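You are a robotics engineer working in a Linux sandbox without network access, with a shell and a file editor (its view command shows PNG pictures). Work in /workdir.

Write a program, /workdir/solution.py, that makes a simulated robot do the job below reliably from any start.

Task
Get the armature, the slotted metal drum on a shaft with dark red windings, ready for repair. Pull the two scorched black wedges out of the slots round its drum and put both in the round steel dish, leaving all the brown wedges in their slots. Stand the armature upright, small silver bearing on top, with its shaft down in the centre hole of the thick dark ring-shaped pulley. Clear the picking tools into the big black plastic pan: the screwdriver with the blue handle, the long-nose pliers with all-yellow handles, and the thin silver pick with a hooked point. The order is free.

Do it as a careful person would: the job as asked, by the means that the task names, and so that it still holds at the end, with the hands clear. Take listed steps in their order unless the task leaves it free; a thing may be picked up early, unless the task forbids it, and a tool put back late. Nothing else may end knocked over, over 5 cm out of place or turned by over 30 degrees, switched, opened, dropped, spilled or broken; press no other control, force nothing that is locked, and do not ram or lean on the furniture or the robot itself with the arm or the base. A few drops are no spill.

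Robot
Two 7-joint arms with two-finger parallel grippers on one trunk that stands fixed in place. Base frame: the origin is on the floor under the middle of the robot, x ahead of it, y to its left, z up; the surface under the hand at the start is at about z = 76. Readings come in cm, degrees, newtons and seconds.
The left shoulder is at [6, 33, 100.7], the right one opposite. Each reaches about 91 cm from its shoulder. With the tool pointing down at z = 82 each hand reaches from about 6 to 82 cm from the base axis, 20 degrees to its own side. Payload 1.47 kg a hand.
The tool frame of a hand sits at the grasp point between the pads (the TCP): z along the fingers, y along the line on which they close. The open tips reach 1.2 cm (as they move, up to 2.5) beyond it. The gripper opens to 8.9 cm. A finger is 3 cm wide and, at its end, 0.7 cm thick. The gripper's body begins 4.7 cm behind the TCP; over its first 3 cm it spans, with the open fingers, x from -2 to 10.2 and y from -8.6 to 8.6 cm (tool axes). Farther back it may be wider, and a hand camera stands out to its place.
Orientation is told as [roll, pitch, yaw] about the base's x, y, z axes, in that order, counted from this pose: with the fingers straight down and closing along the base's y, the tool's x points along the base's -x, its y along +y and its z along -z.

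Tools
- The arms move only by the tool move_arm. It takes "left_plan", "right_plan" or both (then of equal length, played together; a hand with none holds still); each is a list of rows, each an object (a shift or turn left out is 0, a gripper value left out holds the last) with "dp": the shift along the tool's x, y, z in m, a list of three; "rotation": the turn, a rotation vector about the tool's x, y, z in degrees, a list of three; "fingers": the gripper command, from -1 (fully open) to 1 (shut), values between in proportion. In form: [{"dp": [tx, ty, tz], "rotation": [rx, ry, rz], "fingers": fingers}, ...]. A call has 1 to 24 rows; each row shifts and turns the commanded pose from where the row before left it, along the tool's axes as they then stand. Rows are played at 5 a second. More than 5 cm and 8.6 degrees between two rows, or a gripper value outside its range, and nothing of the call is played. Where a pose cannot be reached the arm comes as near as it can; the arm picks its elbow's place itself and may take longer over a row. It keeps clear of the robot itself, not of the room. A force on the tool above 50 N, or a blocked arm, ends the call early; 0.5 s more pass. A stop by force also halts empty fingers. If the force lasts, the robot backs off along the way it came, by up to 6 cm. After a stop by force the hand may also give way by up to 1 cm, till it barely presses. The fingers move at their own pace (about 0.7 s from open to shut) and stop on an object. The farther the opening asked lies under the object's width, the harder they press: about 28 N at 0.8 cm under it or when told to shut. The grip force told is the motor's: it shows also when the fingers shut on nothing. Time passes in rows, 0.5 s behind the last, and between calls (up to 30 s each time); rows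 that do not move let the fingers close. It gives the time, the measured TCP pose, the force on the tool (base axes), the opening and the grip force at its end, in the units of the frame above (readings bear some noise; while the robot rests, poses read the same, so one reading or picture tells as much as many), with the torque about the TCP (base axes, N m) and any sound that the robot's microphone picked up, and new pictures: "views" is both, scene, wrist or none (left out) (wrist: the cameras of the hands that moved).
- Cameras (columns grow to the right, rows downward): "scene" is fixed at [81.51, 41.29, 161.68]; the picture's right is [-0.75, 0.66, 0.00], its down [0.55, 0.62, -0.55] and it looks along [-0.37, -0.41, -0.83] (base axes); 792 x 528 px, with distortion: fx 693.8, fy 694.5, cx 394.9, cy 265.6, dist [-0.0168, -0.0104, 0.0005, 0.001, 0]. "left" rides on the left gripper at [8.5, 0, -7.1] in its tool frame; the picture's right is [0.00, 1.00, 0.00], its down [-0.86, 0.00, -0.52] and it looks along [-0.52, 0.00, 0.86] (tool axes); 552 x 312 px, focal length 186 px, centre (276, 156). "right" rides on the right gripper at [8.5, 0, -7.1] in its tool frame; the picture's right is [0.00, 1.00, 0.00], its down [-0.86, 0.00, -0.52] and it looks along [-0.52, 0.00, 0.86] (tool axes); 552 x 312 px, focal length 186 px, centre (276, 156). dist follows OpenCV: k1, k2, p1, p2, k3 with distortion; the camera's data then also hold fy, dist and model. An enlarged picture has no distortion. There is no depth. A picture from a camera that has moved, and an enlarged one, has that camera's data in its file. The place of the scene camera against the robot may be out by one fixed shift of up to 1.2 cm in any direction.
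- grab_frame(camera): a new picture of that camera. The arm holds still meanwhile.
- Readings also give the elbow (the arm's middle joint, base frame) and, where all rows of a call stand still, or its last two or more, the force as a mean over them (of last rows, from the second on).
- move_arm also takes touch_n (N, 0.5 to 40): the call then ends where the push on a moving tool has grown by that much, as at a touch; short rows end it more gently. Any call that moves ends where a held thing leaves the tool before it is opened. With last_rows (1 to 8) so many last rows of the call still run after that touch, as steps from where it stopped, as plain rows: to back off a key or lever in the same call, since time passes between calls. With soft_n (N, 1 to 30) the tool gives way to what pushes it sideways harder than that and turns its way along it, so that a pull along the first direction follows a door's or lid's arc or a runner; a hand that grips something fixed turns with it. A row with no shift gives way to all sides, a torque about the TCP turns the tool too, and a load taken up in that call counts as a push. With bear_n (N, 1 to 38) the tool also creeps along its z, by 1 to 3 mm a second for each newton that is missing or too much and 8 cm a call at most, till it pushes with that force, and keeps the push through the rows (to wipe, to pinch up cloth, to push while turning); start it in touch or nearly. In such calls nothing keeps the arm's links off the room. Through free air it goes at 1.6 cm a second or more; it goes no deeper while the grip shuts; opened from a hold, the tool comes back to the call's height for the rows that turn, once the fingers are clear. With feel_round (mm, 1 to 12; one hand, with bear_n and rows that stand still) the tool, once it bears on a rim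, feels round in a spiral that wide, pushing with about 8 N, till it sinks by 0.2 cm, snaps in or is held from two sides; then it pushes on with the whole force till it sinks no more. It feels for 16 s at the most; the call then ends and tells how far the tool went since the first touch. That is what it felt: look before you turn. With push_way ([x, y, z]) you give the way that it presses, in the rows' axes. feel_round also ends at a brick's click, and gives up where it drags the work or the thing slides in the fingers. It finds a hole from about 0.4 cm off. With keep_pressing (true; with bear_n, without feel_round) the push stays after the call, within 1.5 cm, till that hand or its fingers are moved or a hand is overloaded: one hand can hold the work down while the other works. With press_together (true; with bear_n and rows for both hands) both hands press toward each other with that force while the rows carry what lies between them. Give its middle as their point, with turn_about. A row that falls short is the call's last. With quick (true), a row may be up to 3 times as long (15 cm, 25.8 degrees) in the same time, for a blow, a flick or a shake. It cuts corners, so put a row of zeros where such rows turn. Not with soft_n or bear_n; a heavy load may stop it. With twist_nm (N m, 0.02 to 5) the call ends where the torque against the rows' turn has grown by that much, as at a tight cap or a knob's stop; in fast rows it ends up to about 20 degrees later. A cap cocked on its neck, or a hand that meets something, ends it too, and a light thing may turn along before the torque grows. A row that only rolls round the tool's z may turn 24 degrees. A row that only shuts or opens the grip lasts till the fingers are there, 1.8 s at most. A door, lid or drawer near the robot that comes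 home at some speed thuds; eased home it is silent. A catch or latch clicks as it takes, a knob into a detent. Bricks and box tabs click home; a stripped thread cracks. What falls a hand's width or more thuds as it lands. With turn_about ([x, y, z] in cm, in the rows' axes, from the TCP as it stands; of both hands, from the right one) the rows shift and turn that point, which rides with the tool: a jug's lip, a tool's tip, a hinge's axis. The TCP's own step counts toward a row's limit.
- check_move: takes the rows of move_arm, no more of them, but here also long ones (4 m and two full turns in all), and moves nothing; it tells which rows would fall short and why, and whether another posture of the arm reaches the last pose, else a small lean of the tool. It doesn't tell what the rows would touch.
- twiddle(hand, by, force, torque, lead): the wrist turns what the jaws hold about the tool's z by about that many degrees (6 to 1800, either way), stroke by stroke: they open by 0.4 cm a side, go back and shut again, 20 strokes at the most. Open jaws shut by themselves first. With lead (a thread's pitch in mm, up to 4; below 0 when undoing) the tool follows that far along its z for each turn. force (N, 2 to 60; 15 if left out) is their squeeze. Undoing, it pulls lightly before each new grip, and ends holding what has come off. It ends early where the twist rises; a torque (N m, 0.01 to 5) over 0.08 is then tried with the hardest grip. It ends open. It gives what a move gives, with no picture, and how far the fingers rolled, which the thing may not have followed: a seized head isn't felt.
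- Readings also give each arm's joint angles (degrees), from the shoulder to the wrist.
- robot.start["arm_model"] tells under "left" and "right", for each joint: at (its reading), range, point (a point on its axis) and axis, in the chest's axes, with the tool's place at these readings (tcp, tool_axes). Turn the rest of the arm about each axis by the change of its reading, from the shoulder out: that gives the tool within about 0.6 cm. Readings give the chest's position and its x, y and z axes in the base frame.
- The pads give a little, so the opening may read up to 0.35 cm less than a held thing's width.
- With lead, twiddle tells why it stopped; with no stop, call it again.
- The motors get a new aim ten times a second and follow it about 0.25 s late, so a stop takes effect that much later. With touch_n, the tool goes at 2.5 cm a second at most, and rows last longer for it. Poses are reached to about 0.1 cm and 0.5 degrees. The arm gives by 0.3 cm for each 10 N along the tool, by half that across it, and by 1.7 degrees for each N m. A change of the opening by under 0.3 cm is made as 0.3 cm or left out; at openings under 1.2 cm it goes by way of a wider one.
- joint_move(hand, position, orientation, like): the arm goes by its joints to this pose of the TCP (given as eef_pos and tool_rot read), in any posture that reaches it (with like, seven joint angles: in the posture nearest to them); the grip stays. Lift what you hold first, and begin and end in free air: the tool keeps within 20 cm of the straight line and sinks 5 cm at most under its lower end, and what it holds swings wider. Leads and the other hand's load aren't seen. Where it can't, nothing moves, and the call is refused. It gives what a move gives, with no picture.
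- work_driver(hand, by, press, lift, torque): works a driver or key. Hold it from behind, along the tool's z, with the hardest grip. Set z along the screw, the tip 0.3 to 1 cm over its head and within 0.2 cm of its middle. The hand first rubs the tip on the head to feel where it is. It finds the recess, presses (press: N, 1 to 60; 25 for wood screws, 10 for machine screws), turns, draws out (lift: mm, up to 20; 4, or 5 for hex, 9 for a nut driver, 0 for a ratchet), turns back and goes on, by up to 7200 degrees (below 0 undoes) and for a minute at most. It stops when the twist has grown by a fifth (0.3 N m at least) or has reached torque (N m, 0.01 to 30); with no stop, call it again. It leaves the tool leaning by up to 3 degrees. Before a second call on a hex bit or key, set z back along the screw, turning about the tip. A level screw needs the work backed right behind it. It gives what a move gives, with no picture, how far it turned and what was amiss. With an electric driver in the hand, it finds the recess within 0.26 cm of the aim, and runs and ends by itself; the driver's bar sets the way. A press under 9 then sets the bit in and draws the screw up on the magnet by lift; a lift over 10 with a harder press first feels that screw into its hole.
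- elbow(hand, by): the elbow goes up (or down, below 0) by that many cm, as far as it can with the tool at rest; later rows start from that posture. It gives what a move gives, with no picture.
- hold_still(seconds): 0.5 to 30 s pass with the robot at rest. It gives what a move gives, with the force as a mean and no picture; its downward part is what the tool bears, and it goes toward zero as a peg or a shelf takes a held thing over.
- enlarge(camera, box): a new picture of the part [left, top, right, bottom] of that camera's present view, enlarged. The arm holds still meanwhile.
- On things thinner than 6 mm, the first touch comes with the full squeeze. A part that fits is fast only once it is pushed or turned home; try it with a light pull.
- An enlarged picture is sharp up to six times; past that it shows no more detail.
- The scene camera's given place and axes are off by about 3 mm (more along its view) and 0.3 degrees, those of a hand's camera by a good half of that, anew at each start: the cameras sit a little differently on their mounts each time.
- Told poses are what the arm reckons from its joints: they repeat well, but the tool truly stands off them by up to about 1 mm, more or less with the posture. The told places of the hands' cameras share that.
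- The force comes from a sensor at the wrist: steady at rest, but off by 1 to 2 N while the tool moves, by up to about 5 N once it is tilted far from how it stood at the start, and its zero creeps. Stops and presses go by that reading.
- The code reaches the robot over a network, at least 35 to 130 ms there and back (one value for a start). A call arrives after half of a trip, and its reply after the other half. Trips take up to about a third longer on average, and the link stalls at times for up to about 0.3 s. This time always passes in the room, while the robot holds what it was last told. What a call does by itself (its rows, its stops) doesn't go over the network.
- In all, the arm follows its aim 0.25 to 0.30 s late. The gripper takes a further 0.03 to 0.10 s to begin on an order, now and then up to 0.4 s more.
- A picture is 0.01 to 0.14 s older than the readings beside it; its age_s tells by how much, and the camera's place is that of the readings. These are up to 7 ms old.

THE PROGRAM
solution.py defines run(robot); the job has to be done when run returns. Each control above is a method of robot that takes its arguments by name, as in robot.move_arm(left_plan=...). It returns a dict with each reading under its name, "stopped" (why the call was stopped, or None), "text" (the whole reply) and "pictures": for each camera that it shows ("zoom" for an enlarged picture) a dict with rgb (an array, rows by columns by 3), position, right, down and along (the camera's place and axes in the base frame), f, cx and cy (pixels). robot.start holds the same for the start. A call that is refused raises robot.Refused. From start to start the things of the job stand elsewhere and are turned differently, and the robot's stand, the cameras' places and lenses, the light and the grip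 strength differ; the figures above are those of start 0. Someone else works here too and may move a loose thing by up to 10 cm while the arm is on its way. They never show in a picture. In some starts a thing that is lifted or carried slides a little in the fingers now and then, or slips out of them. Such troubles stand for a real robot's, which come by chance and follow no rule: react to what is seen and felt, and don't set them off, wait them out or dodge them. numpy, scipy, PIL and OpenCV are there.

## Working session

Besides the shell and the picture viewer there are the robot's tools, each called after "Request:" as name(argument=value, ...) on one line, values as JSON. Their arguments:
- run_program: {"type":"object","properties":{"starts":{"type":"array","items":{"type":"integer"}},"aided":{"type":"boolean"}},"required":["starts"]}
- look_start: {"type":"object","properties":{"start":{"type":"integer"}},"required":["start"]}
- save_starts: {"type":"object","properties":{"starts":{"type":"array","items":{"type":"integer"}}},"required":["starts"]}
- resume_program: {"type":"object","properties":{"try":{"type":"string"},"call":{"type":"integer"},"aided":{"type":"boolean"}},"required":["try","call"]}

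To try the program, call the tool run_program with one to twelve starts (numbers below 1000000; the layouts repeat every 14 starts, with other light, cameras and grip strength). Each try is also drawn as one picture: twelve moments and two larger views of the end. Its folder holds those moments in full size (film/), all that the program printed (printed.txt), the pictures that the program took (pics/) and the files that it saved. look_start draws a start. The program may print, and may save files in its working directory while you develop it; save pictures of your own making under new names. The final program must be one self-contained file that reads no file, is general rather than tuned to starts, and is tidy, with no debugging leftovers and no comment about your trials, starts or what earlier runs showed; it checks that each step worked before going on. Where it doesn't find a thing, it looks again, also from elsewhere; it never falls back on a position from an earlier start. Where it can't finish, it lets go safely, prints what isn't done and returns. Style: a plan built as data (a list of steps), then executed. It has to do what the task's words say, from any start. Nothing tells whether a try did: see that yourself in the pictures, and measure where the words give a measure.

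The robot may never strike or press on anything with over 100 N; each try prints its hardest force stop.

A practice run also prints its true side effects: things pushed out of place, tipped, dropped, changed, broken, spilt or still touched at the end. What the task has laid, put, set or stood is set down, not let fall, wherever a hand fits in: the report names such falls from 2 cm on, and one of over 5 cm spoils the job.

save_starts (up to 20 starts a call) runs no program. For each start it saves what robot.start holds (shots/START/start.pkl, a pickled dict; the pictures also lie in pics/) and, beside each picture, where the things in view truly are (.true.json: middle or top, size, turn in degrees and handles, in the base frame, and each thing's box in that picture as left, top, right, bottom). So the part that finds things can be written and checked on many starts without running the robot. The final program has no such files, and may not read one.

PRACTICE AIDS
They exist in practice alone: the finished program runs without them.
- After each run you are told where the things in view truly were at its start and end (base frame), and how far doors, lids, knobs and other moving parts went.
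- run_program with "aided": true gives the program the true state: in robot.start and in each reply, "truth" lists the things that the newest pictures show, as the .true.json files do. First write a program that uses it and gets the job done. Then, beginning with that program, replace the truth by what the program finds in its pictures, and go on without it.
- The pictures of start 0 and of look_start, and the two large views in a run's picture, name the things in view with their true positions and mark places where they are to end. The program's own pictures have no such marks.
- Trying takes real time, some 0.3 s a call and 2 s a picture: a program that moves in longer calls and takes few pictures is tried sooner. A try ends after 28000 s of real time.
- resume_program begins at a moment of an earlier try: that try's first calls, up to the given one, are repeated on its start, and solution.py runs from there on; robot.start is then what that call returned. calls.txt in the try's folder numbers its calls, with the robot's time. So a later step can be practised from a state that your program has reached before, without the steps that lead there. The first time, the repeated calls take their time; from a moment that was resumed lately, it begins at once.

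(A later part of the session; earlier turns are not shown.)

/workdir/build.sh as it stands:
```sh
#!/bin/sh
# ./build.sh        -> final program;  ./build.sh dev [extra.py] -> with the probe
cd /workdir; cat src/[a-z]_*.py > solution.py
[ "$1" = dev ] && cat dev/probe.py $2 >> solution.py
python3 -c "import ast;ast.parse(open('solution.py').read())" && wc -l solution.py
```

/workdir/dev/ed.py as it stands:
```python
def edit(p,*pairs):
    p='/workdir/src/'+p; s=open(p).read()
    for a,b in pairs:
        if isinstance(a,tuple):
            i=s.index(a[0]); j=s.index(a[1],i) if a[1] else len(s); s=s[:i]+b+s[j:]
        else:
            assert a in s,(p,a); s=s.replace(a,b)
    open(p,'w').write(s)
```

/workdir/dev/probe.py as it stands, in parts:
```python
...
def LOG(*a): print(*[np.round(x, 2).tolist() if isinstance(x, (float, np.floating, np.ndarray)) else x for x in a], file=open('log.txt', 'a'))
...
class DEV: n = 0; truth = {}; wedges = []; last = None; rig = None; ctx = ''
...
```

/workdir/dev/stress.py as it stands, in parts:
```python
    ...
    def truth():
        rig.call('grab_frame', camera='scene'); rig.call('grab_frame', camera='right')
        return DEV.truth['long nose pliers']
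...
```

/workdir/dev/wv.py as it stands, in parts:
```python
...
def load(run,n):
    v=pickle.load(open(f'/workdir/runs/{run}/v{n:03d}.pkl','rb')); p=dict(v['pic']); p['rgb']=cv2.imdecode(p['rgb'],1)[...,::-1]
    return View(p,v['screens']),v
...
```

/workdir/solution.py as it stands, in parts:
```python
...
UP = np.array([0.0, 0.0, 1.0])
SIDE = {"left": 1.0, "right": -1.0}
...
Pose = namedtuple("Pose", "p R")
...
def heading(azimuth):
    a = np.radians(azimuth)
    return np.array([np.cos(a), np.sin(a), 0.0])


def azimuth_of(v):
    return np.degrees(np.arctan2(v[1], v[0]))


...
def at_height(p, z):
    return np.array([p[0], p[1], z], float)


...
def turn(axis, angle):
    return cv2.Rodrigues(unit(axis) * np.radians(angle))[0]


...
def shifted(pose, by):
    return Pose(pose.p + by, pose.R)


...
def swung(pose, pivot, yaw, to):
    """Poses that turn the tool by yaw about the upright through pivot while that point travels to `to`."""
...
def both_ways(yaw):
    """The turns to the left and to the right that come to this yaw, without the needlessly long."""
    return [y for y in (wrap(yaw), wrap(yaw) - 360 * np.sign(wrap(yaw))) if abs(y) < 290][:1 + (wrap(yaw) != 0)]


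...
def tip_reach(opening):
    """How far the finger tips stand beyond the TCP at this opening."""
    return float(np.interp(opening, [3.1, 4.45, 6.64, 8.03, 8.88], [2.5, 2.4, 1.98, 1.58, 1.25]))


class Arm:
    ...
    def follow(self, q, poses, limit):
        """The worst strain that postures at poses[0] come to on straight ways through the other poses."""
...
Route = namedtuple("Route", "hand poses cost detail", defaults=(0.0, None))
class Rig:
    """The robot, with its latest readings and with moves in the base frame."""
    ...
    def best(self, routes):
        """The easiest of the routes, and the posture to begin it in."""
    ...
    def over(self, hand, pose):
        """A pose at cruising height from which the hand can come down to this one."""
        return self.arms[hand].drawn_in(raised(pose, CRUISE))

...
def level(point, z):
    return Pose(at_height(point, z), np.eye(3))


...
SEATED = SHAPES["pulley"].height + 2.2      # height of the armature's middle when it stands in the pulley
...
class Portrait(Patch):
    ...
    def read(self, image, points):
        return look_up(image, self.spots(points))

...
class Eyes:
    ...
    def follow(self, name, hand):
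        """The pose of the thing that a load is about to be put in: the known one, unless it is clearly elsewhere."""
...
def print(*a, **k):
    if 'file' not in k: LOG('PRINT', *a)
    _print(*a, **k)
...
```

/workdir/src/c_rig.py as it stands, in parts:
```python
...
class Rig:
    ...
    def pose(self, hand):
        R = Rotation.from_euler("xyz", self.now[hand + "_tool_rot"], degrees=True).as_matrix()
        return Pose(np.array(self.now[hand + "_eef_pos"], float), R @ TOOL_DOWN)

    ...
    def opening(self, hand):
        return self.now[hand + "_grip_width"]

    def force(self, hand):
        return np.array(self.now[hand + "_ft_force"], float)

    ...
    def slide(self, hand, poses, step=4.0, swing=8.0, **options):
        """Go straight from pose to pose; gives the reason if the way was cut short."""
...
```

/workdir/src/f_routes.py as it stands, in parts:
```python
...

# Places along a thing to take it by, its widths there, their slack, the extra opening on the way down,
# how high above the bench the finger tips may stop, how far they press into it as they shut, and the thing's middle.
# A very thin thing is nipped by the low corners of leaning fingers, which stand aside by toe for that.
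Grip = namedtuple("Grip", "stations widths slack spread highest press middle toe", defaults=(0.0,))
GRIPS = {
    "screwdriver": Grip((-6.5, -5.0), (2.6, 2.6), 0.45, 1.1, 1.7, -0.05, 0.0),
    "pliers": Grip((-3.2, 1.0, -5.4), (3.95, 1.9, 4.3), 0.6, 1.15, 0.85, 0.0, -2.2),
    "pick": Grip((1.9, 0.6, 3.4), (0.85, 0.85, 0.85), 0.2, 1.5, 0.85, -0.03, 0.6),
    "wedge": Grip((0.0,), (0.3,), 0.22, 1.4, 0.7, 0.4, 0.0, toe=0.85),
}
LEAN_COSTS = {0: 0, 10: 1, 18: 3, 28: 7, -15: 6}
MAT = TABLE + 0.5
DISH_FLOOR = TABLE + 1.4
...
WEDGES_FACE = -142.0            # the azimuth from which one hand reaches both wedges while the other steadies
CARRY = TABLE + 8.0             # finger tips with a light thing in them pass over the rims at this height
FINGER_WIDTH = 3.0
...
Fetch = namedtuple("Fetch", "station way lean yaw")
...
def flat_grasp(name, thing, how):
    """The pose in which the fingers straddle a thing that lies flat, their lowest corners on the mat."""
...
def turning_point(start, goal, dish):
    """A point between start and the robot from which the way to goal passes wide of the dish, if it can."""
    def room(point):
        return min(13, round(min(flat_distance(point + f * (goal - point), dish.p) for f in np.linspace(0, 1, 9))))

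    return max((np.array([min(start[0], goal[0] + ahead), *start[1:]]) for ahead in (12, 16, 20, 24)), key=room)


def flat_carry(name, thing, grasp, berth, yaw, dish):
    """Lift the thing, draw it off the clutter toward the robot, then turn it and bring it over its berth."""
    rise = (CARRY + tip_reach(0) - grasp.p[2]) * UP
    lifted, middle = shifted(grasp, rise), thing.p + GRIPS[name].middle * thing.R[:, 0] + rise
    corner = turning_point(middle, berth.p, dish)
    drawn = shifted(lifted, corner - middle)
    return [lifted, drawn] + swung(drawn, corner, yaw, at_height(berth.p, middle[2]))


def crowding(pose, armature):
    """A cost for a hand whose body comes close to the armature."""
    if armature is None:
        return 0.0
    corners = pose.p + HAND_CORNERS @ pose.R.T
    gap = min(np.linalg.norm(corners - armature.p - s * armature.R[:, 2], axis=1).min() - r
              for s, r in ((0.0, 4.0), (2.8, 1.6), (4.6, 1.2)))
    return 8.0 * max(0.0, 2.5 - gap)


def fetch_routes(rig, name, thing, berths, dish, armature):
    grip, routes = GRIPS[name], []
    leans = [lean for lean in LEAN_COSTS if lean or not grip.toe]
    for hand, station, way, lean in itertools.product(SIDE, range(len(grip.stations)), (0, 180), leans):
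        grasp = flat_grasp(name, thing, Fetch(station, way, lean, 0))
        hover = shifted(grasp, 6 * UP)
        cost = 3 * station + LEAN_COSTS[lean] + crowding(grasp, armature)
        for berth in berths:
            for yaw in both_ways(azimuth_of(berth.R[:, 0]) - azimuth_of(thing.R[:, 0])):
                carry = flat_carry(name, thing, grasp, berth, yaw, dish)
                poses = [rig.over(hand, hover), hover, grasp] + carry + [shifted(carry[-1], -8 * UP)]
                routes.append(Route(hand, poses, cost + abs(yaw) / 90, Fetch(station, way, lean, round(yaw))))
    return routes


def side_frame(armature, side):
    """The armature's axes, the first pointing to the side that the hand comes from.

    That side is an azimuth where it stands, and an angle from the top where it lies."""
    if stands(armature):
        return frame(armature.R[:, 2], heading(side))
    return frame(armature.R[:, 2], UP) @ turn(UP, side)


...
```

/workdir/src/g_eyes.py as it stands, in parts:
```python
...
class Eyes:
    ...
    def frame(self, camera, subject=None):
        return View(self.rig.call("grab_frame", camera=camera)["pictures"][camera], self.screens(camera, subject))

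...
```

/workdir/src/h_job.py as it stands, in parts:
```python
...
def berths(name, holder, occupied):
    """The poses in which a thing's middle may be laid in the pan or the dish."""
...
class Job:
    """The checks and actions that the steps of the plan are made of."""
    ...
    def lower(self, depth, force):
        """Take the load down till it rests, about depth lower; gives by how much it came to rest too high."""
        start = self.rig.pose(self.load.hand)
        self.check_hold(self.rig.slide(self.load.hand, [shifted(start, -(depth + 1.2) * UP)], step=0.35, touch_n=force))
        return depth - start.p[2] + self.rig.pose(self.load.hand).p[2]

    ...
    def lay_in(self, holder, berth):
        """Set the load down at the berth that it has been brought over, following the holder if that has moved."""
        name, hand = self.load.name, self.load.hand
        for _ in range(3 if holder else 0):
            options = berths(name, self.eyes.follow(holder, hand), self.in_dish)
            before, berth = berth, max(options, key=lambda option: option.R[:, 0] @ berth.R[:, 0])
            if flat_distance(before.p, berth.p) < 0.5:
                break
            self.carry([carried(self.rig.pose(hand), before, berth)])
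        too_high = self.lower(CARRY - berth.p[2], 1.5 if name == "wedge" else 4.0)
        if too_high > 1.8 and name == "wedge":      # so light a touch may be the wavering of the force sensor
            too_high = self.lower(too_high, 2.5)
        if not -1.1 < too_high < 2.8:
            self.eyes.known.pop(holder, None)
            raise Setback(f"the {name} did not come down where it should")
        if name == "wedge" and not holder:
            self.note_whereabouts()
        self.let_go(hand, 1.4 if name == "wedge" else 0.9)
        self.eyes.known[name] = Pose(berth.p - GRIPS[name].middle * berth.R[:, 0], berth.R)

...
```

```bash
cd /workdir; cat > /tmp/e.py <<'EOF'
exec(open('/workdir/dev/ed.py').read())
edit('f_routes.py',
(("# Places along a thing to take it by","LEAN_COSTS"),
'''# Places along a thing to take it by, its widths there, their slack, the extra opening on the way down,
# how high above the bench the finger tips may stop, how far they press into it as they shut, the thing's middle,
# and how far its far end sags if it pivots in the grip. Where a thing flares toward its tail, the raised corners
# of leaning fingers would ride over it. A very thin one is nipped by their low corners, which stand aside by toe.
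Grip = namedtuple("Grip", "stations widths slack spread highest press middle sag flaring toe", defaults=((), 0.0))
GRIPS = {
    "screwdriver": Grip((-6.5, -5.0), (2.6, 2.6), 0.45, 1.1, 1.7, -0.05, 0.0, 8.0),
    "pliers": Grip((-3.2, 1.0, -5.4), (3.95, 1.9, 4.3), 0.6, 1.15, 0.85, 0.1, -2.2, 4.0, flaring=(0, 2)),
    "pick": Grip((1.9, 0.6, 3.4), (0.85, 0.85, 0.85), 0.2, 1.5, 0.85, -0.03, 0.6, 3.0),
    "wedge": Grip((0.0,), (0.3,), 0.22, 1.4, 0.7, 0.4, 0.0, 0.0, toe=0.85),
}
'''),
("# finger tips with a light thing in them pass over the rims at this height","# finger tips pass over the rims at this height"),
(("def flat_carry","def crowding"),
'''def flat_carry(name, thing, grasp, berth, yaw, dish):
    """Lift the thing, draw it off the clutter toward the robot and up, then turn it and bring it over its berth."""
    grip, rise = GRIPS[name], (CARRY + tip_reach(0) - grasp.p[2]) * UP
    lifted, middle = shifted(grasp, rise), thing.p + grip.middle * thing.R[:, 0] + rise
    corner = turning_point(middle, berth.p, dish) + grip.sag * UP
    drawn = shifted(lifted, corner - middle)
    return [lifted, drawn] + swung(drawn, corner, yaw, at_height(berth.p, corner[2]))


'''),
(("def fetch_routes","def side_frame"),
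'''def is_firm(grip, how):
    """Whether the fingers get a firm hold of a thing when they lean in this way."""
    tail_side_raised = how.lean * heading(how.way)[0] < 0
    return not (tail_side_raised and how.station in grip.flaring or grip.toe and not how.lean)


def fetch_routes(rig, name, thing, berths, dish, armature):
    grip, routes = GRIPS[name], []
    hows = map(Fetch._make, itertools.product(range(len(grip.stations)), (0, 180), LEAN_COSTS, [0]))
    for hand, how in itertools.product(SIDE, [how for how in hows if is_firm(grip, how)]):
        grasp = flat_grasp(name, thing, how)
        hover = shifted(grasp, 6 * UP)
        cost = 3 * how.station + LEAN_COSTS[how.lean] + crowding(grasp, armature)
        for berth in berths:
            for yaw in both_ways(azimuth_of(berth.R[:, 0]) - azimuth_of(thing.R[:, 0])):
                carry = flat_carry(name, thing, grasp, berth, yaw, dish)
                poses = [rig.over(hand, hover), hover, grasp] + carry + [shifted(carry[-1], -(8 + grip.sag) * UP)]
                routes.append(Route(hand, poses, cost + abs(yaw) / 90, how._replace(yaw=round(yaw))))
    return routes


'''))
edit('h_job.py',
("too_high = self.lower(CARRY - berth.p[2], 1.5","too_high = self.lower(CARRY + GRIPS[name].sag - berth.p[2], 1.5"))
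EOF
python3 /tmp/e.py; ./build.sh; awk 'length>120' solution.py; cat > dev/routecheck.py <<'EOF'
import sys,pickle,json,glob,time
src=open(sys.argv[1]).read(); exec(compile(src,'s','exec'))
NAMES = dict(pliers='long nose pliers', pick='hook pick', pan='drain pan', dish='steel parts dish', pulley='pulley bore')
def true_pose(name,t):
    c=np.array(t.get('centre',t.get('top')),float); R=turn(UP,t['yaw'])
    if name=='pliers': c=c+R@[2.23,0.68,0.1]
    if name=='pick': c=c+R@[-0.35,-0.33,0]
    return Pose(c,R)
def start_truth(n):
    T={}
    for f in glob.glob(f'/workdir/shots/{n}/pics/*.true.json'):
        d=json.load(open(f)); d=d if isinstance(d,list) else d.get('things',d.get('truth'))
        for t in d: T.setdefault(t['name'],t)
    return T
class R_: pass
for n in range(14):
    r=R_(); r.start=pickle.load(open(f'/workdir/shots/{n}/start.pkl','rb')); rig=Rig(r); T=start_truth(n)
    P={k:true_pose(k,T[NAMES.get(k,k)]) for k in ('pliers','pick','screwdriver','pan','dish','pulley') if NAMES.get(k,k) in T}
    if len(P)<6: print(n,'missing',P.keys()); continue
    out=[]
    for name in ('pick','screwdriver','pliers'):
        try:
            route,q=rig.best(fetch_routes(rig,name,P[name],berths(name,P['pan'],0),P['dish'],level(P['pulley'].p,SEATED)))
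            out.append('%s %s %s %.0f'%(name[:4],route.hand[0],tuple(route.detail),route.cost+rig.arms[route.hand].follow(q[None],route.poses,99)[0]))
        except OutOfReach: out.append(name+' RELAY')
    print(n,' | '.join(out),flush=True)
EOF
(python3 dev/routecheck.py dev/final_v2.py > /tmp/r_old.txt & python3 dev/routecheck.py solution.py > /tmp/r_new.txt; wait); cat /tmp/r_old.txt; echo; cat /tmp/r_new.txt
```

```text
1880 solution.py
0 pick r (0, 0, 10, 36) 1 | scre r (0, 0, 0, -13) 0 | plie r (0, 0, 0, -10) 0
1 pick r (0, 180, 0, 30) 0 | scre r (0, 0, 0, 161) 7 | plie r (1, 0, 0, -16) 5
2 pick r (0, 0, 10, 84) 2 | scre r (0, 0, 0, 35) 0 | plie r (0, 0, 0, 38) 0
3 pick r (0, 180, 0, -57) 1 | scre r (0, 0, 0, 74) 1 | plie r (0, 0, 0, 77) 1
4 pick r (0, 0, 10, 119) 2 | scre r (0, 0, 0, 70) 1 | plie r (0, 0, 0, 73) 1
5 pick l (0, 0, 10, -43) 1 | scre r (0, 0, 0, -92) 1 | plie r (0, 0, 0, -89) 1
6 pick r (0, 0, 10, -48) 2 | scre r (0, 0, 0, 83) 1 | plie r (0, 0, 0, 86) 1
7 pick r (0, 180, 0, 49) 1 | scre r (0, 0, 0, 0) 0 | plie r (0, 0, 0, 3) 0
8 pick r (0, 0, 10, -52) 2 | scre r (0, 0, 0, 79) 1 | plie r (0, 0, 0, 82) 1
9 pick r (0, 0, 18, 101) 6 | scre r (0, 0, 0, 52) 1 | plie r (0, 0, 10, 55) 3
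10 pick l (0, 180, 18, -18) 12 | scre l (0, 0, 18, 113) 7 | pliers RELAY
11 pick l (0, 0, 10, -28) 1 | scre r (0, 0, 0, -77) 2 | plie r (0, 0, 0, -74) 1
12 pick r (0, 180, 0, -40) 0 | scre r (0, 0, 0, -89) 2 | plie r (0, 0, 0, -86) 1
13 pick r (0, 180, 0, -43) 3 | scre r (0, 0, 0, 88) 1 | plie r (0, 0, 10, 91) 2

0 pick r (0, 0, 10, 36) 1 | scre r (0, 0, 0, -13) 0 | plie r (0, 0, 0, -10) 0
1 pick r (0, 180, 0, 30) 0 | scre r (0, 0, 0, 161) 2 | plie r (1, 0, 0, -16) 5
2 pick r (0, 0, 10, 84) 2 | scre r (0, 0, 0, 35) 0 | plie r (0, 0, 0, 38) 0
3 pick r (0, 180, 0, -57) 1 | scre r (0, 0, 0, 74) 1 | plie r (0, 0, 0, 77) 1
4 pick r (0, 0, 10, 119) 2 | scre r (0, 0, 0, 70) 1 | plie r (0, 0, 0, 73) 1
5 pick l (0, 0, 10, -43) 1 | scre r (0, 0, 0, -92) 1 | plie r (0, 0, 0, -89) 1
6 pick r (0, 0, 10, -48) 2 | scre r (0, 0, 0, 83) 1 | plie r (0, 0, 0, 86) 1
7 pick r (0, 180, 0, 49) 1 | scre r (0, 0, 0, 0) 0 | plie r (0, 0, 0, 3) 0
8 pick r (0, 0, 10, -52) 2 | scre r (0, 0, 0, 79) 1 | plie r (0, 0, 0, 82) 1
9 pick r (0, 0, 18, 101) 6 | scre r (0, 0, 0, 52) 1 | plie r (0, 0, 10, 55) 3
10 pick l (0, 180, 18, -18) 13 | scre l (0, 0, 18, 113) 7 | pliers RELAY
11 pick l (0, 0, 10, -28) 1 | scre r (0, 0, 0, -77) 1 | plie r (0, 0, 0, -74) 1
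12 pick r (0, 180, 0, -40) 0 | scre r (0, 0, 0, -89) 1 | plie r (0, 0, 0, -86) 1
13 pick r (0, 180, 0, -43) 3 | scre r (0, 0, 0, 88) 1 | plie r (0, 0, 10, 91) 2
```

```bash
cd /workdir; cat > dev/x_sag.py <<'EOF'

_fg = flat_grasp
class SAG: last = None
def flat_grasp(name, thing, how):
    SAG.last = (name, thing, how); return _fg(name, thing, how)
_pinch = Job.pinch
def pinch(self, name, hand, grasp, station, floor):
    _, thing, how = SAG.last
    if how.way or how.lean > 10 or name in DONE: return _pinch(self, name, hand, grasp, station, floor)
    DONE.add(name)
    more = 34 if name == 'screwdriver' else 24
    leaned = _fg(name, thing, how._replace(lean=how.lean + more))
    self.rig.slide(hand, [shifted(leaned, 6 * UP)])
    _pinch(self, name, hand, leaned, station, floor)
    self.rig.slide(hand, [Pose(at_height(grasp.p, CARRY + 2.5), grasp.R)], step=1.5, swing=6)
    self.eyes.frame(hand); LOG('SAGGED', name, DEV.truth[NAMES.get(name, name)]['tilt'])
DONE = set()
Job.pinch = pinch
PLAN = PLAN[4:6]
EOF
./build.sh dev dev/x_sag.py
```

```text
1979 solution.py
```

Request:
run_program(starts=[4,11,10], aided=true)

```text
start 4: the program ran to its end; ended at 202 s after 87 calls; force stops 0; side effects: none; picture: runs/046_start4/film.png
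truly, at the start (base frame, cm): scorched slot wedge middle [64.1, 5.1, 83.7], turned -132.0 degrees; steel parts dish middle [39.5, -8.4, 78.1], turned 104.0 degrees; scorched slot wedge middle [61.6, 7.0, 83.3], turned -132.0 degrees; armature middle [62.7, 5.2, 80.2], turned -132.0 degrees; pulley bore top [75.2, 8.1, 76.8], turned -90.0 degrees; screwdriver middle [67.0, -15.1, 77.8], turned 17.0 degrees; drain pan middle [28.7, 25.3, 78.9], turned -93.0 degrees; long nose pliers middle [69.5, -19.1, 77.0], turned 14.0 degrees; hook pick middle [59.7, 11.9, 76.9], turned -32.0 degrees; compressor shaft middle [57.6, 25.4, 87.8], turned to -0.0 degrees (shut 0.0, open 360.0); armature bearing middle [60.4, 2.6, 82.9], turned to -0.0 degrees (shut 0.0, open 360.0); socket wrench middle [53.4, 15.0, 76.8], turned 4.0 degrees; wire scrap middle [54.5, 3.4, 76.6], turned -82.0 degrees; compressor middle [58.0, 26.1, 82.0], turned -90.0 degrees; slot wedge middle [63.3, 7.5, 82.8], turned -132.0 degrees; slot wedge middle [64.2, 6.8, 82.9], turned -132.0 degrees
truly, at the end (base frame, cm): scorched slot wedge middle [64.1, 5.1, 83.7], turned -132.0 degrees; steel parts dish middle [39.5, -8.4, 78.1], turned 104.0 degrees; scorched slot wedge middle [61.6, 7.0, 83.3], turned -132.0 degrees; armature middle [62.7, 5.2, 80.2], turned -132.0 degrees; pulley bore top [75.2, 8.1, 76.8], turned -90.0 degrees; screwdriver middle [27.5, 25.1, 77.7], turned 90.0 degrees; drain pan middle [29.0, 25.3, 78.9], turned -94.0 degrees; long nose pliers middle [32.7, 26.7, 76.9], turned 88.0 degrees; hook pick middle [59.7, 11.9, 76.9], turned -32.0 degrees
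truly, parts that move: compressor shaft turns from 0 (shut) to 360 (open) degrees: -0 at the start, -0 to -0 on the way, -0 at the end; armature bearing turns from 0 (shut) to 360 (open) degrees: -0 at the start, -0 to -0 on the way, -0 at the end; long nose pliers handle turns from 0 (shut) to 32 (open) degrees: 0 at the start, 0 to 0 on the way, 0 at the end; puller tip slides from -50 (shut) to 20 (open) mm: -0 at the start, -0 to -0 on the way, -0 at the end; puller right jaw turns from -8 (shut) to 30 (open) degrees: -0 at the start, -0 to -0 on the way, -0 at the end
The job is done.

start 11: the program ran to its end; ended at 265 s after 106 calls; force stops 0; side effects: none; picture: runs/046_start11/film.png
truly, at the start (base frame, cm): scorched slot wedge middle [69.1, 0.1, 83.7], turned -132.0 degrees; steel parts dish middle [40.1, -37.0, 78.1], turned 112.0 degrees; scorched slot wedge middle [66.6, 2.0, 83.3], turned -132.0 degrees; armature middle [67.7, 0.2, 80.2], turned -132.0 degrees; pulley bore top [80.2, 3.1, 76.8], turned -90.0 degrees; screwdriver middle [72.0, -20.1, 77.8], turned 17.0 degrees; drain pan middle [35.0, -7.5, 78.9], turned -60.0 degrees; long nose pliers middle [74.5, -24.1, 77.0], turned 14.0 degrees; hook pick middle [64.7, 6.9, 76.9], turned -32.0 degrees; compressor shaft middle [62.6, 20.4, 87.8], turned to -0.0 degrees (shut 0.0, open 360.0); socket wrench middle [58.4, 10.0, 76.8], turned 4.0 degrees; compressor middle [63.0, 21.1, 82.0], turned -90.0 degrees; armature bearing middle [65.4, -2.4, 82.9], turned to -0.0 degrees (shut 0.0, open 360.0)
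truly, at the end (base frame, cm): scorched slot wedge middle [69.1, 0.1, 83.7], turned -132.0 degrees; steel parts dish middle [40.1, -37.0, 78.1], turned 112.0 degrees; scorched slot wedge middle [66.6, 2.0, 83.3], turned -132.0 degrees; armature middle [67.7, 0.2, 80.2], turned -132.0 degrees; pulley bore top [80.2, 3.1, 76.8], turned -90.0 degrees; screwdriver middle [34.1, -8.3, 77.7], turned -64.0 degrees; drain pan middle [35.3, -7.4, 78.9], turned -59.0 degrees; long nose pliers middle [38.3, -8.1, 76.9], turned -58.0 degrees; hook pick middle [64.7, 6.9, 76.9], turned -32.0 degrees
truly, parts that move: compressor shaft turns from 0 (shut) to 360 (open) degrees: -0 at the start, -0 to -0 on the way, -0 at the end; armature bearing turns from 0 (shut) to 360 (open) degrees: -0 at the start, -0 to -0 on the way, -0 at the end; long nose pliers handle turns from 0 (shut) to 32 (open) degrees: 0 at the start, 0 to 0 on the way, 0 at the end; puller tip slides from -50 (shut) to 20 (open) mm: -0 at the start, -0 to -0 on the way, -0 at the end; puller right jaw turns from -8 (shut) to 30 (open) degrees: -0 at the start, -0 to -0 on the way, -0 at the end; puller screw turns from 0 (shut) to 360 (open) degrees: -0 at the start, -0 to -0 on the way, -0 at the end
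Setback on the way to 'the screwdriver lies in the pan': the screwdriver did not come down where it should.
The job is done.

start 10: the program ran to its end; ended at 312 s after 128 calls; force stops 0; side effects: none; picture: runs/046_start10/film.png
truly, at the start (base frame, cm): steel parts dish middle [43.1, -28.2, 78.1], turned -20.0 degrees; scorched slot wedge middle [66.6, 12.0, 83.3], turned -132.0 degrees; armature middle [67.7, 10.2, 80.2], turned -132.0 degrees; pulley bore top [80.2, 13.1, 76.8], turned -90.0 degrees; screwdriver middle [72.0, -10.1, 77.8], turned 17.0 degrees; drain pan middle [36.2, 40.8, 78.9], turned -50.0 degrees; long nose pliers middle [74.5, -14.1, 77.0], turned 14.0 degrees; hook pick middle [64.7, 16.9, 76.9], turned -32.0 degrees; compressor shaft middle [62.6, 30.4, 87.8], turned to -0.0 degrees (shut 0.0, open 360.0); socket wrench middle [58.4, 20.0, 76.8], turned 4.0 degrees; armature bearing middle [65.4, 7.6, 82.9], turned to -0.0 degrees (shut 0.0, open 360.0); compressor middle [63.0, 31.1, 82.0], turned -90.0 degrees
truly, at the end (base frame, cm): steel parts dish middle [43.1, -28.2, 78.1], turned -20.0 degrees; scorched slot wedge middle [66.6, 12.0, 83.3], turned -132.0 degrees; armature middle [67.7, 10.2, 80.2], turned -132.0 degrees; pulley bore top [80.2, 13.1, 76.8], turned -90.0 degrees; screwdriver middle [35.1, 39.5, 77.7], turned 136.0 degrees; drain pan middle [36.4, 41.0, 78.9], turned -49.0 degrees; long nose pliers middle [38.2, 44.5, 76.9], turned 130.0 degrees; hook pick middle [64.7, 16.9, 76.9], turned -32.0 degrees; long nose pliers handle middle [37.5, 42.7, 76.9], turned to 0.0 degrees (shut 0.0, open 32.0)
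truly, parts that move: compressor shaft turns from 0 (shut) to 360 (open) degrees: -0 at the start, -0 to -0 on the way, -0 at the end; armature bearing turns from 0 (shut) to 360 (open) degrees: -0 at the start, -0 to -0 on the way, -0 at the end; long nose pliers handle turns from 0 (shut) to 32 (open) degrees: 0 at the start, 0 to 4.2 on the way, 0 at the end; puller tip slides from -50 (shut) to 20 (open) mm: -0 at the start, -0 to -0 on the way, -0 at the end; puller right jaw turns from -8 (shut) to 30 (open) degrees: -0 at the start, -0 to -0 on the way, -0 at the end; puller screw turns from 0 (shut) to 360 (open) degrees: -0 at the start, -0 to -0 on the way, -0 at the end
Setback on the way to 'the pliers lie in the pan': the pliers slipped out of the fingers.
The job is done.
```

```bash
cd /workdir; for d in runs/046*; do echo == $d; grep -E "ROUTE|SAGGED|clasp|lower|PRINT|STOP|~ drain|~ steel|feel" $d/log.txt | cut -c1-140; done
```

```text
== runs/046_start10
ROUTE screwdriver left (0, 0, 18, 113) t 67
  feel left 0.84 z 79.23
  clasp left 2.61 N 28.4
  lower screwdriver high by 0.66
ROUTE pliers right (0, 0, 10, -15) t 155
  feel right 0.94 z 79.27
  clasp right 3.93 N 27.9
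SAGGED pliers 25
  lower pliers high by 0.26
ROUTE pliers left (0, 0, 10, 131) t 210
  feel left 0.37 z 78.46
  clasp left 3.8 N 27.8
  STOP stopped in row 16 (left hand): the held thing left the tool; the commanded pose is now the
PRINT Setback on the way to 'the pliers lie in the pan': the pliers slipped out of the fingers.
ROUTE pliers left (0, 0, 18, 69) t 261
  feel left 0.16 z 85.2
  feel left 0.39 z 78.61
  clasp left 3.83 N 27.4
  lower pliers high by 0.39
PRINT The job is done.
== runs/046_start11
ROUTE screwdriver right (0, 0, 0, -77) t 52
  feel right 0.85 z 79.33
  clasp right 2.6 N 25.8
SAGGED screwdriver 34
  lower screwdriver high by 7.44
PRINT Setback on the way to 'the screwdriver lies in the pan': the screwdriver did not come down where it should.
  feel right 2.45 z 79.95
ROUTE screwdriver right (0, 0, 10, -77) t 135
  feel right 0.87 z 79.15
  clasp right 2.6 N 25.5
  lower screwdriver high by 0.16
ROUTE pliers right (0, 0, 0, -76) t 208
  feel right 0.82 z 79.11
  clasp right 3.92 N 25.6
SAGGED pliers 23
  lower pliers high by -0.07
PRINT The job is done.
== runs/046_start4
ROUTE screwdriver right (0, 0, 0, 71) t 67
  feel right 0.9 z 79.37
  clasp right 2.59 N 20.9
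SAGGED screwdriver 33
  lower screwdriver high by 1.08
ROUTE pliers right (0, 0, 0, 73) t 142
  feel right 0.9 z 79.19
  clasp right 3.92 N 21.0
SAGGED pliers 24
  lower pliers high by -0.04
PRINT The job is done.
```

```bash
cd /workdir; awk '$2>205 && $2<245' runs/046_start10/calls.txt | tr '\n' ';'; grep -n -A8 "ROUTE pliers left (0, 0, 10" runs/046_start10/log.txt | cut -c1-150; cat > dev/x_droop.py <<'EOF'

def tell(rig, hand, what, name='long nose pliers'):
    r = rig.robot.grab_frame(camera=hand)
    t = [t for t in r.get('truth', []) if t['name'] == name]
    p = rig.pose(hand)
    LOG(what, 't', rig.now['time_s'], 'tcp', p.p.round(2), 'w', rig.opening(hand), 'F', rig.force(hand), [(x.get('centre'), x.get('yaw'), x.get('tilt'), x.get('foot_top_z')) for x in t])
    return t
def run(robot):
    job = Job(robot); rig = job.rig; hand = 'left'
    p = rig.pose(hand)
    tell(rig, hand, 'clasped')
    rig.slide(hand, [shifted(p, 2 * UP)], step=2.5); tell(rig, hand, 'lifted')
    rig.slide(hand, [shifted(p, 8 * UP)], step=2.5); tell(rig, hand, 'lifted')
    for k in range(12):
        s = rig.slide(hand, [shifted(p, np.array([0, 10 - 10 * (k % 2), 8]))], step=2.5)
        tell(rig, hand, s or 'moved')
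        if rig.opening(hand) < 1: break
EOF
./build.sh dev dev/x_droop.py
```

```text
82 205.3 s joint_move;83 206.1 s move_arm;84 208.7 s joint_move;85 210.3 s move_arm;86 216.5 s move_arm;87 216.6 s enlarge;88 221.5 s move_arm;89 223.2 s move_arm;90 227.0 s move_arm;91 227.8 s move_arm;92 229.3 s move_arm;93 232.9 s move_arm;94 234.2 s move_arm;95 235.9 s move_arm;96 236.8 s move_arm;97 240.5 s joint_move;98 241.4 s move_arm;99 243.0 s move_arm;100 243.2 s enlarge;32:ROUTE pliers left (0, 0, 10, 131) t 210
33-  v17 pliers 0.86 err [0.19, 0.18] 1
34-  feel left 0.37 z 78.46
35-  clasp left 3.8 N 27.8
36-  STOP stopped in row 16 (left hand): the held thing left the tool; the commanded pose is now the
37-PRINT Setback on the way to 'the pliers lie in the pan': the pliers slipped out of the fingers.
38-   ~ long nose pliers [39.1, -0.6, 76.5] -1.0 -> [37.5, 14.5, 76.5] 63.0 0
39-  v18 pliers 0.72 err [-0.12, 0.24] -1
40-  v20 pliers 0.72 err [-0.12, 0.24] -1
1977 solution.py
```

Request:
resume_program(try="046_start10", call=92, aided=true)

```text
start 10: the program ran to its end; ended at 237 s after 11 calls; force stops 0; side effects: none; picture: runs/047_start10/film.png
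truly, at the start (base frame, cm): steel parts dish middle [43.1, -28.2, 78.1], turned -20.0 degrees; scorched slot wedge middle [66.6, 12.0, 83.3], turned -132.0 degrees; armature middle [67.7, 10.2, 80.2], turned -132.0 degrees; pulley bore top [80.2, 13.1, 76.8], turned -90.0 degrees; screwdriver middle [72.0, -10.1, 77.8], turned 17.0 degrees; drain pan middle [36.2, 40.8, 78.9], turned -50.0 degrees; long nose pliers middle [74.5, -14.1, 77.0], turned 14.0 degrees; hook pick middle [64.7, 16.9, 76.9], turned -32.0 degrees; compressor shaft middle [62.6, 30.4, 87.8], turned to -0.0 degrees (shut 0.0, open 360.0); socket wrench middle [58.4, 20.0, 76.8], turned 4.0 degrees; armature bearing middle [65.4, 7.6, 82.9], turned to -0.0 degrees (shut 0.0, open 360.0); compressor middle [63.0, 31.1, 82.0], turned -90.0 degrees
truly, at the end (base frame, cm): steel parts dish middle [43.1, -28.2, 78.1], turned -20.0 degrees; scorched slot wedge middle [66.6, 12.0, 83.3], turned -132.0 degrees; armature middle [67.7, 10.2, 80.2], turned -132.0 degrees; pulley bore top [80.2, 13.1, 76.8], turned -90.0 degrees; screwdriver middle [35.2, 39.8, 77.7], turned 130.0 degrees; drain pan middle [36.2, 40.8, 78.9], turned -50.0 degrees; long nose pliers middle [34.3, 14.2, 76.5], turned -15.0 degrees; hook pick middle [64.7, 16.9, 76.9], turned -32.0 degrees; long nose pliers handle middle [33.8, 16.0, 76.6], turned to -0.0 degrees (shut 0.0, open 32.0); socket wrench middle [58.4, 20.0, 76.8], turned 4.0 degrees; armature bearing middle [65.4, 7.6, 82.9], turned to -0.0 degrees (shut 0.0, open 360.0); extension bar middle [66.4, 4.4, 77.0], turned -164.0 degrees; deep socket middle [69.2, 0.6, 77.4], turned -129.0 degrees; compressor shaft middle [62.6, 30.4, 87.8], turned to -0.0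 degrees (shut 0.0, open 360.0); compressor middle [63.0, 31.1, 82.0], turned -90.0 degrees; cold chisel middle [67.9, 23.4, 77.0], turned 1.0 degrees
truly, parts that move: compressor shaft turns from 0 (shut) to 360 (open) degrees: -0 at the start, -0 to -0 on the way, -0 at the end; armature bearing turns from 0 (shut) to 360 (open) degrees: -0 at the start, -0 to -0 on the way, -0 at the end; long nose pliers handle turns from 0 (shut) to 32 (open) degrees: 0 at the start, 0 to 0 on the way, -0 at the end; puller tip slides from -50 (shut) to 20 (open) mm: -0 at the start, -0 to -0 on the way, -0 at the end; puller right jaw turns from -8 (shut) to 30 (open) degrees: -0 at the start, -0 to -0 on the way, -0 at the end; puller screw turns from 0 (shut) to 360 (open) degrees: -0 at the start, -0 to -0 on the way, -0 at the end
```

```bash
cd /workdir; cat runs/047_start10/log.txt | cut -c1-200; ls runs/047_start10/pics | head -4
```

```text
clasped t 229.3 tcp [38.14, 0.22, 78.64] w 3.8 F [-0.1, 0.8, 2.7] [([39.1, -0.6, 76.5], -1.0, 0, [76.0, 77.0])]
lifted t 230.4 tcp [38.18, 0.28, 80.51] w 3.8 F [-0.2, -0.3, -1.3] [([39.1, -0.6, 78.4], -1.0, 0, [77.9, 78.9])]
lifted t 231.8 tcp [38.16, 0.19, 86.63] w 3.8 F [0.0, 0.0, -1.4] [([39.1, -0.6, 84.5], -1.0, 0, [84.0, 85.0])]
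moved t 233.6 tcp [38.12, 10.29, 86.68] w 3.8 F [-0.2, 0.2, -0.9] [([39.0, 9.5, 84.5], -2.0, 0, [84.0, 85.1])]
moved t 235.4 tcp [38.12, 0.13, 86.68] w 3.8 F [0.0, -0.3, -1.1] [([39.0, -0.7, 84.6], -2.0, 0, [84.0, 85.1])]
  STOP stopped in row 4 (left hand): the held thing left the tool; the commanded pose is now the 
stopped in row 4 (left hand): the held thing left the tool; the commanded pose is now the measured one t 236.8 tcp [38.22, 7.85, 86.62] w 0.0 F [0.0, 0.0, 0.0] [([34.3, 14.2, 76.6], -15.0, 1, [75.9, 7
118_left.json
118_left.png
120_left.json
120_left.png
```

```bash
cd /workdir; ./build.sh; awk 'length>120' solution.py; grep -c "DEV\|LOG" solution.py; cp solution.py dev/final_v3.py
```

```text
1880 solution.py
0
```

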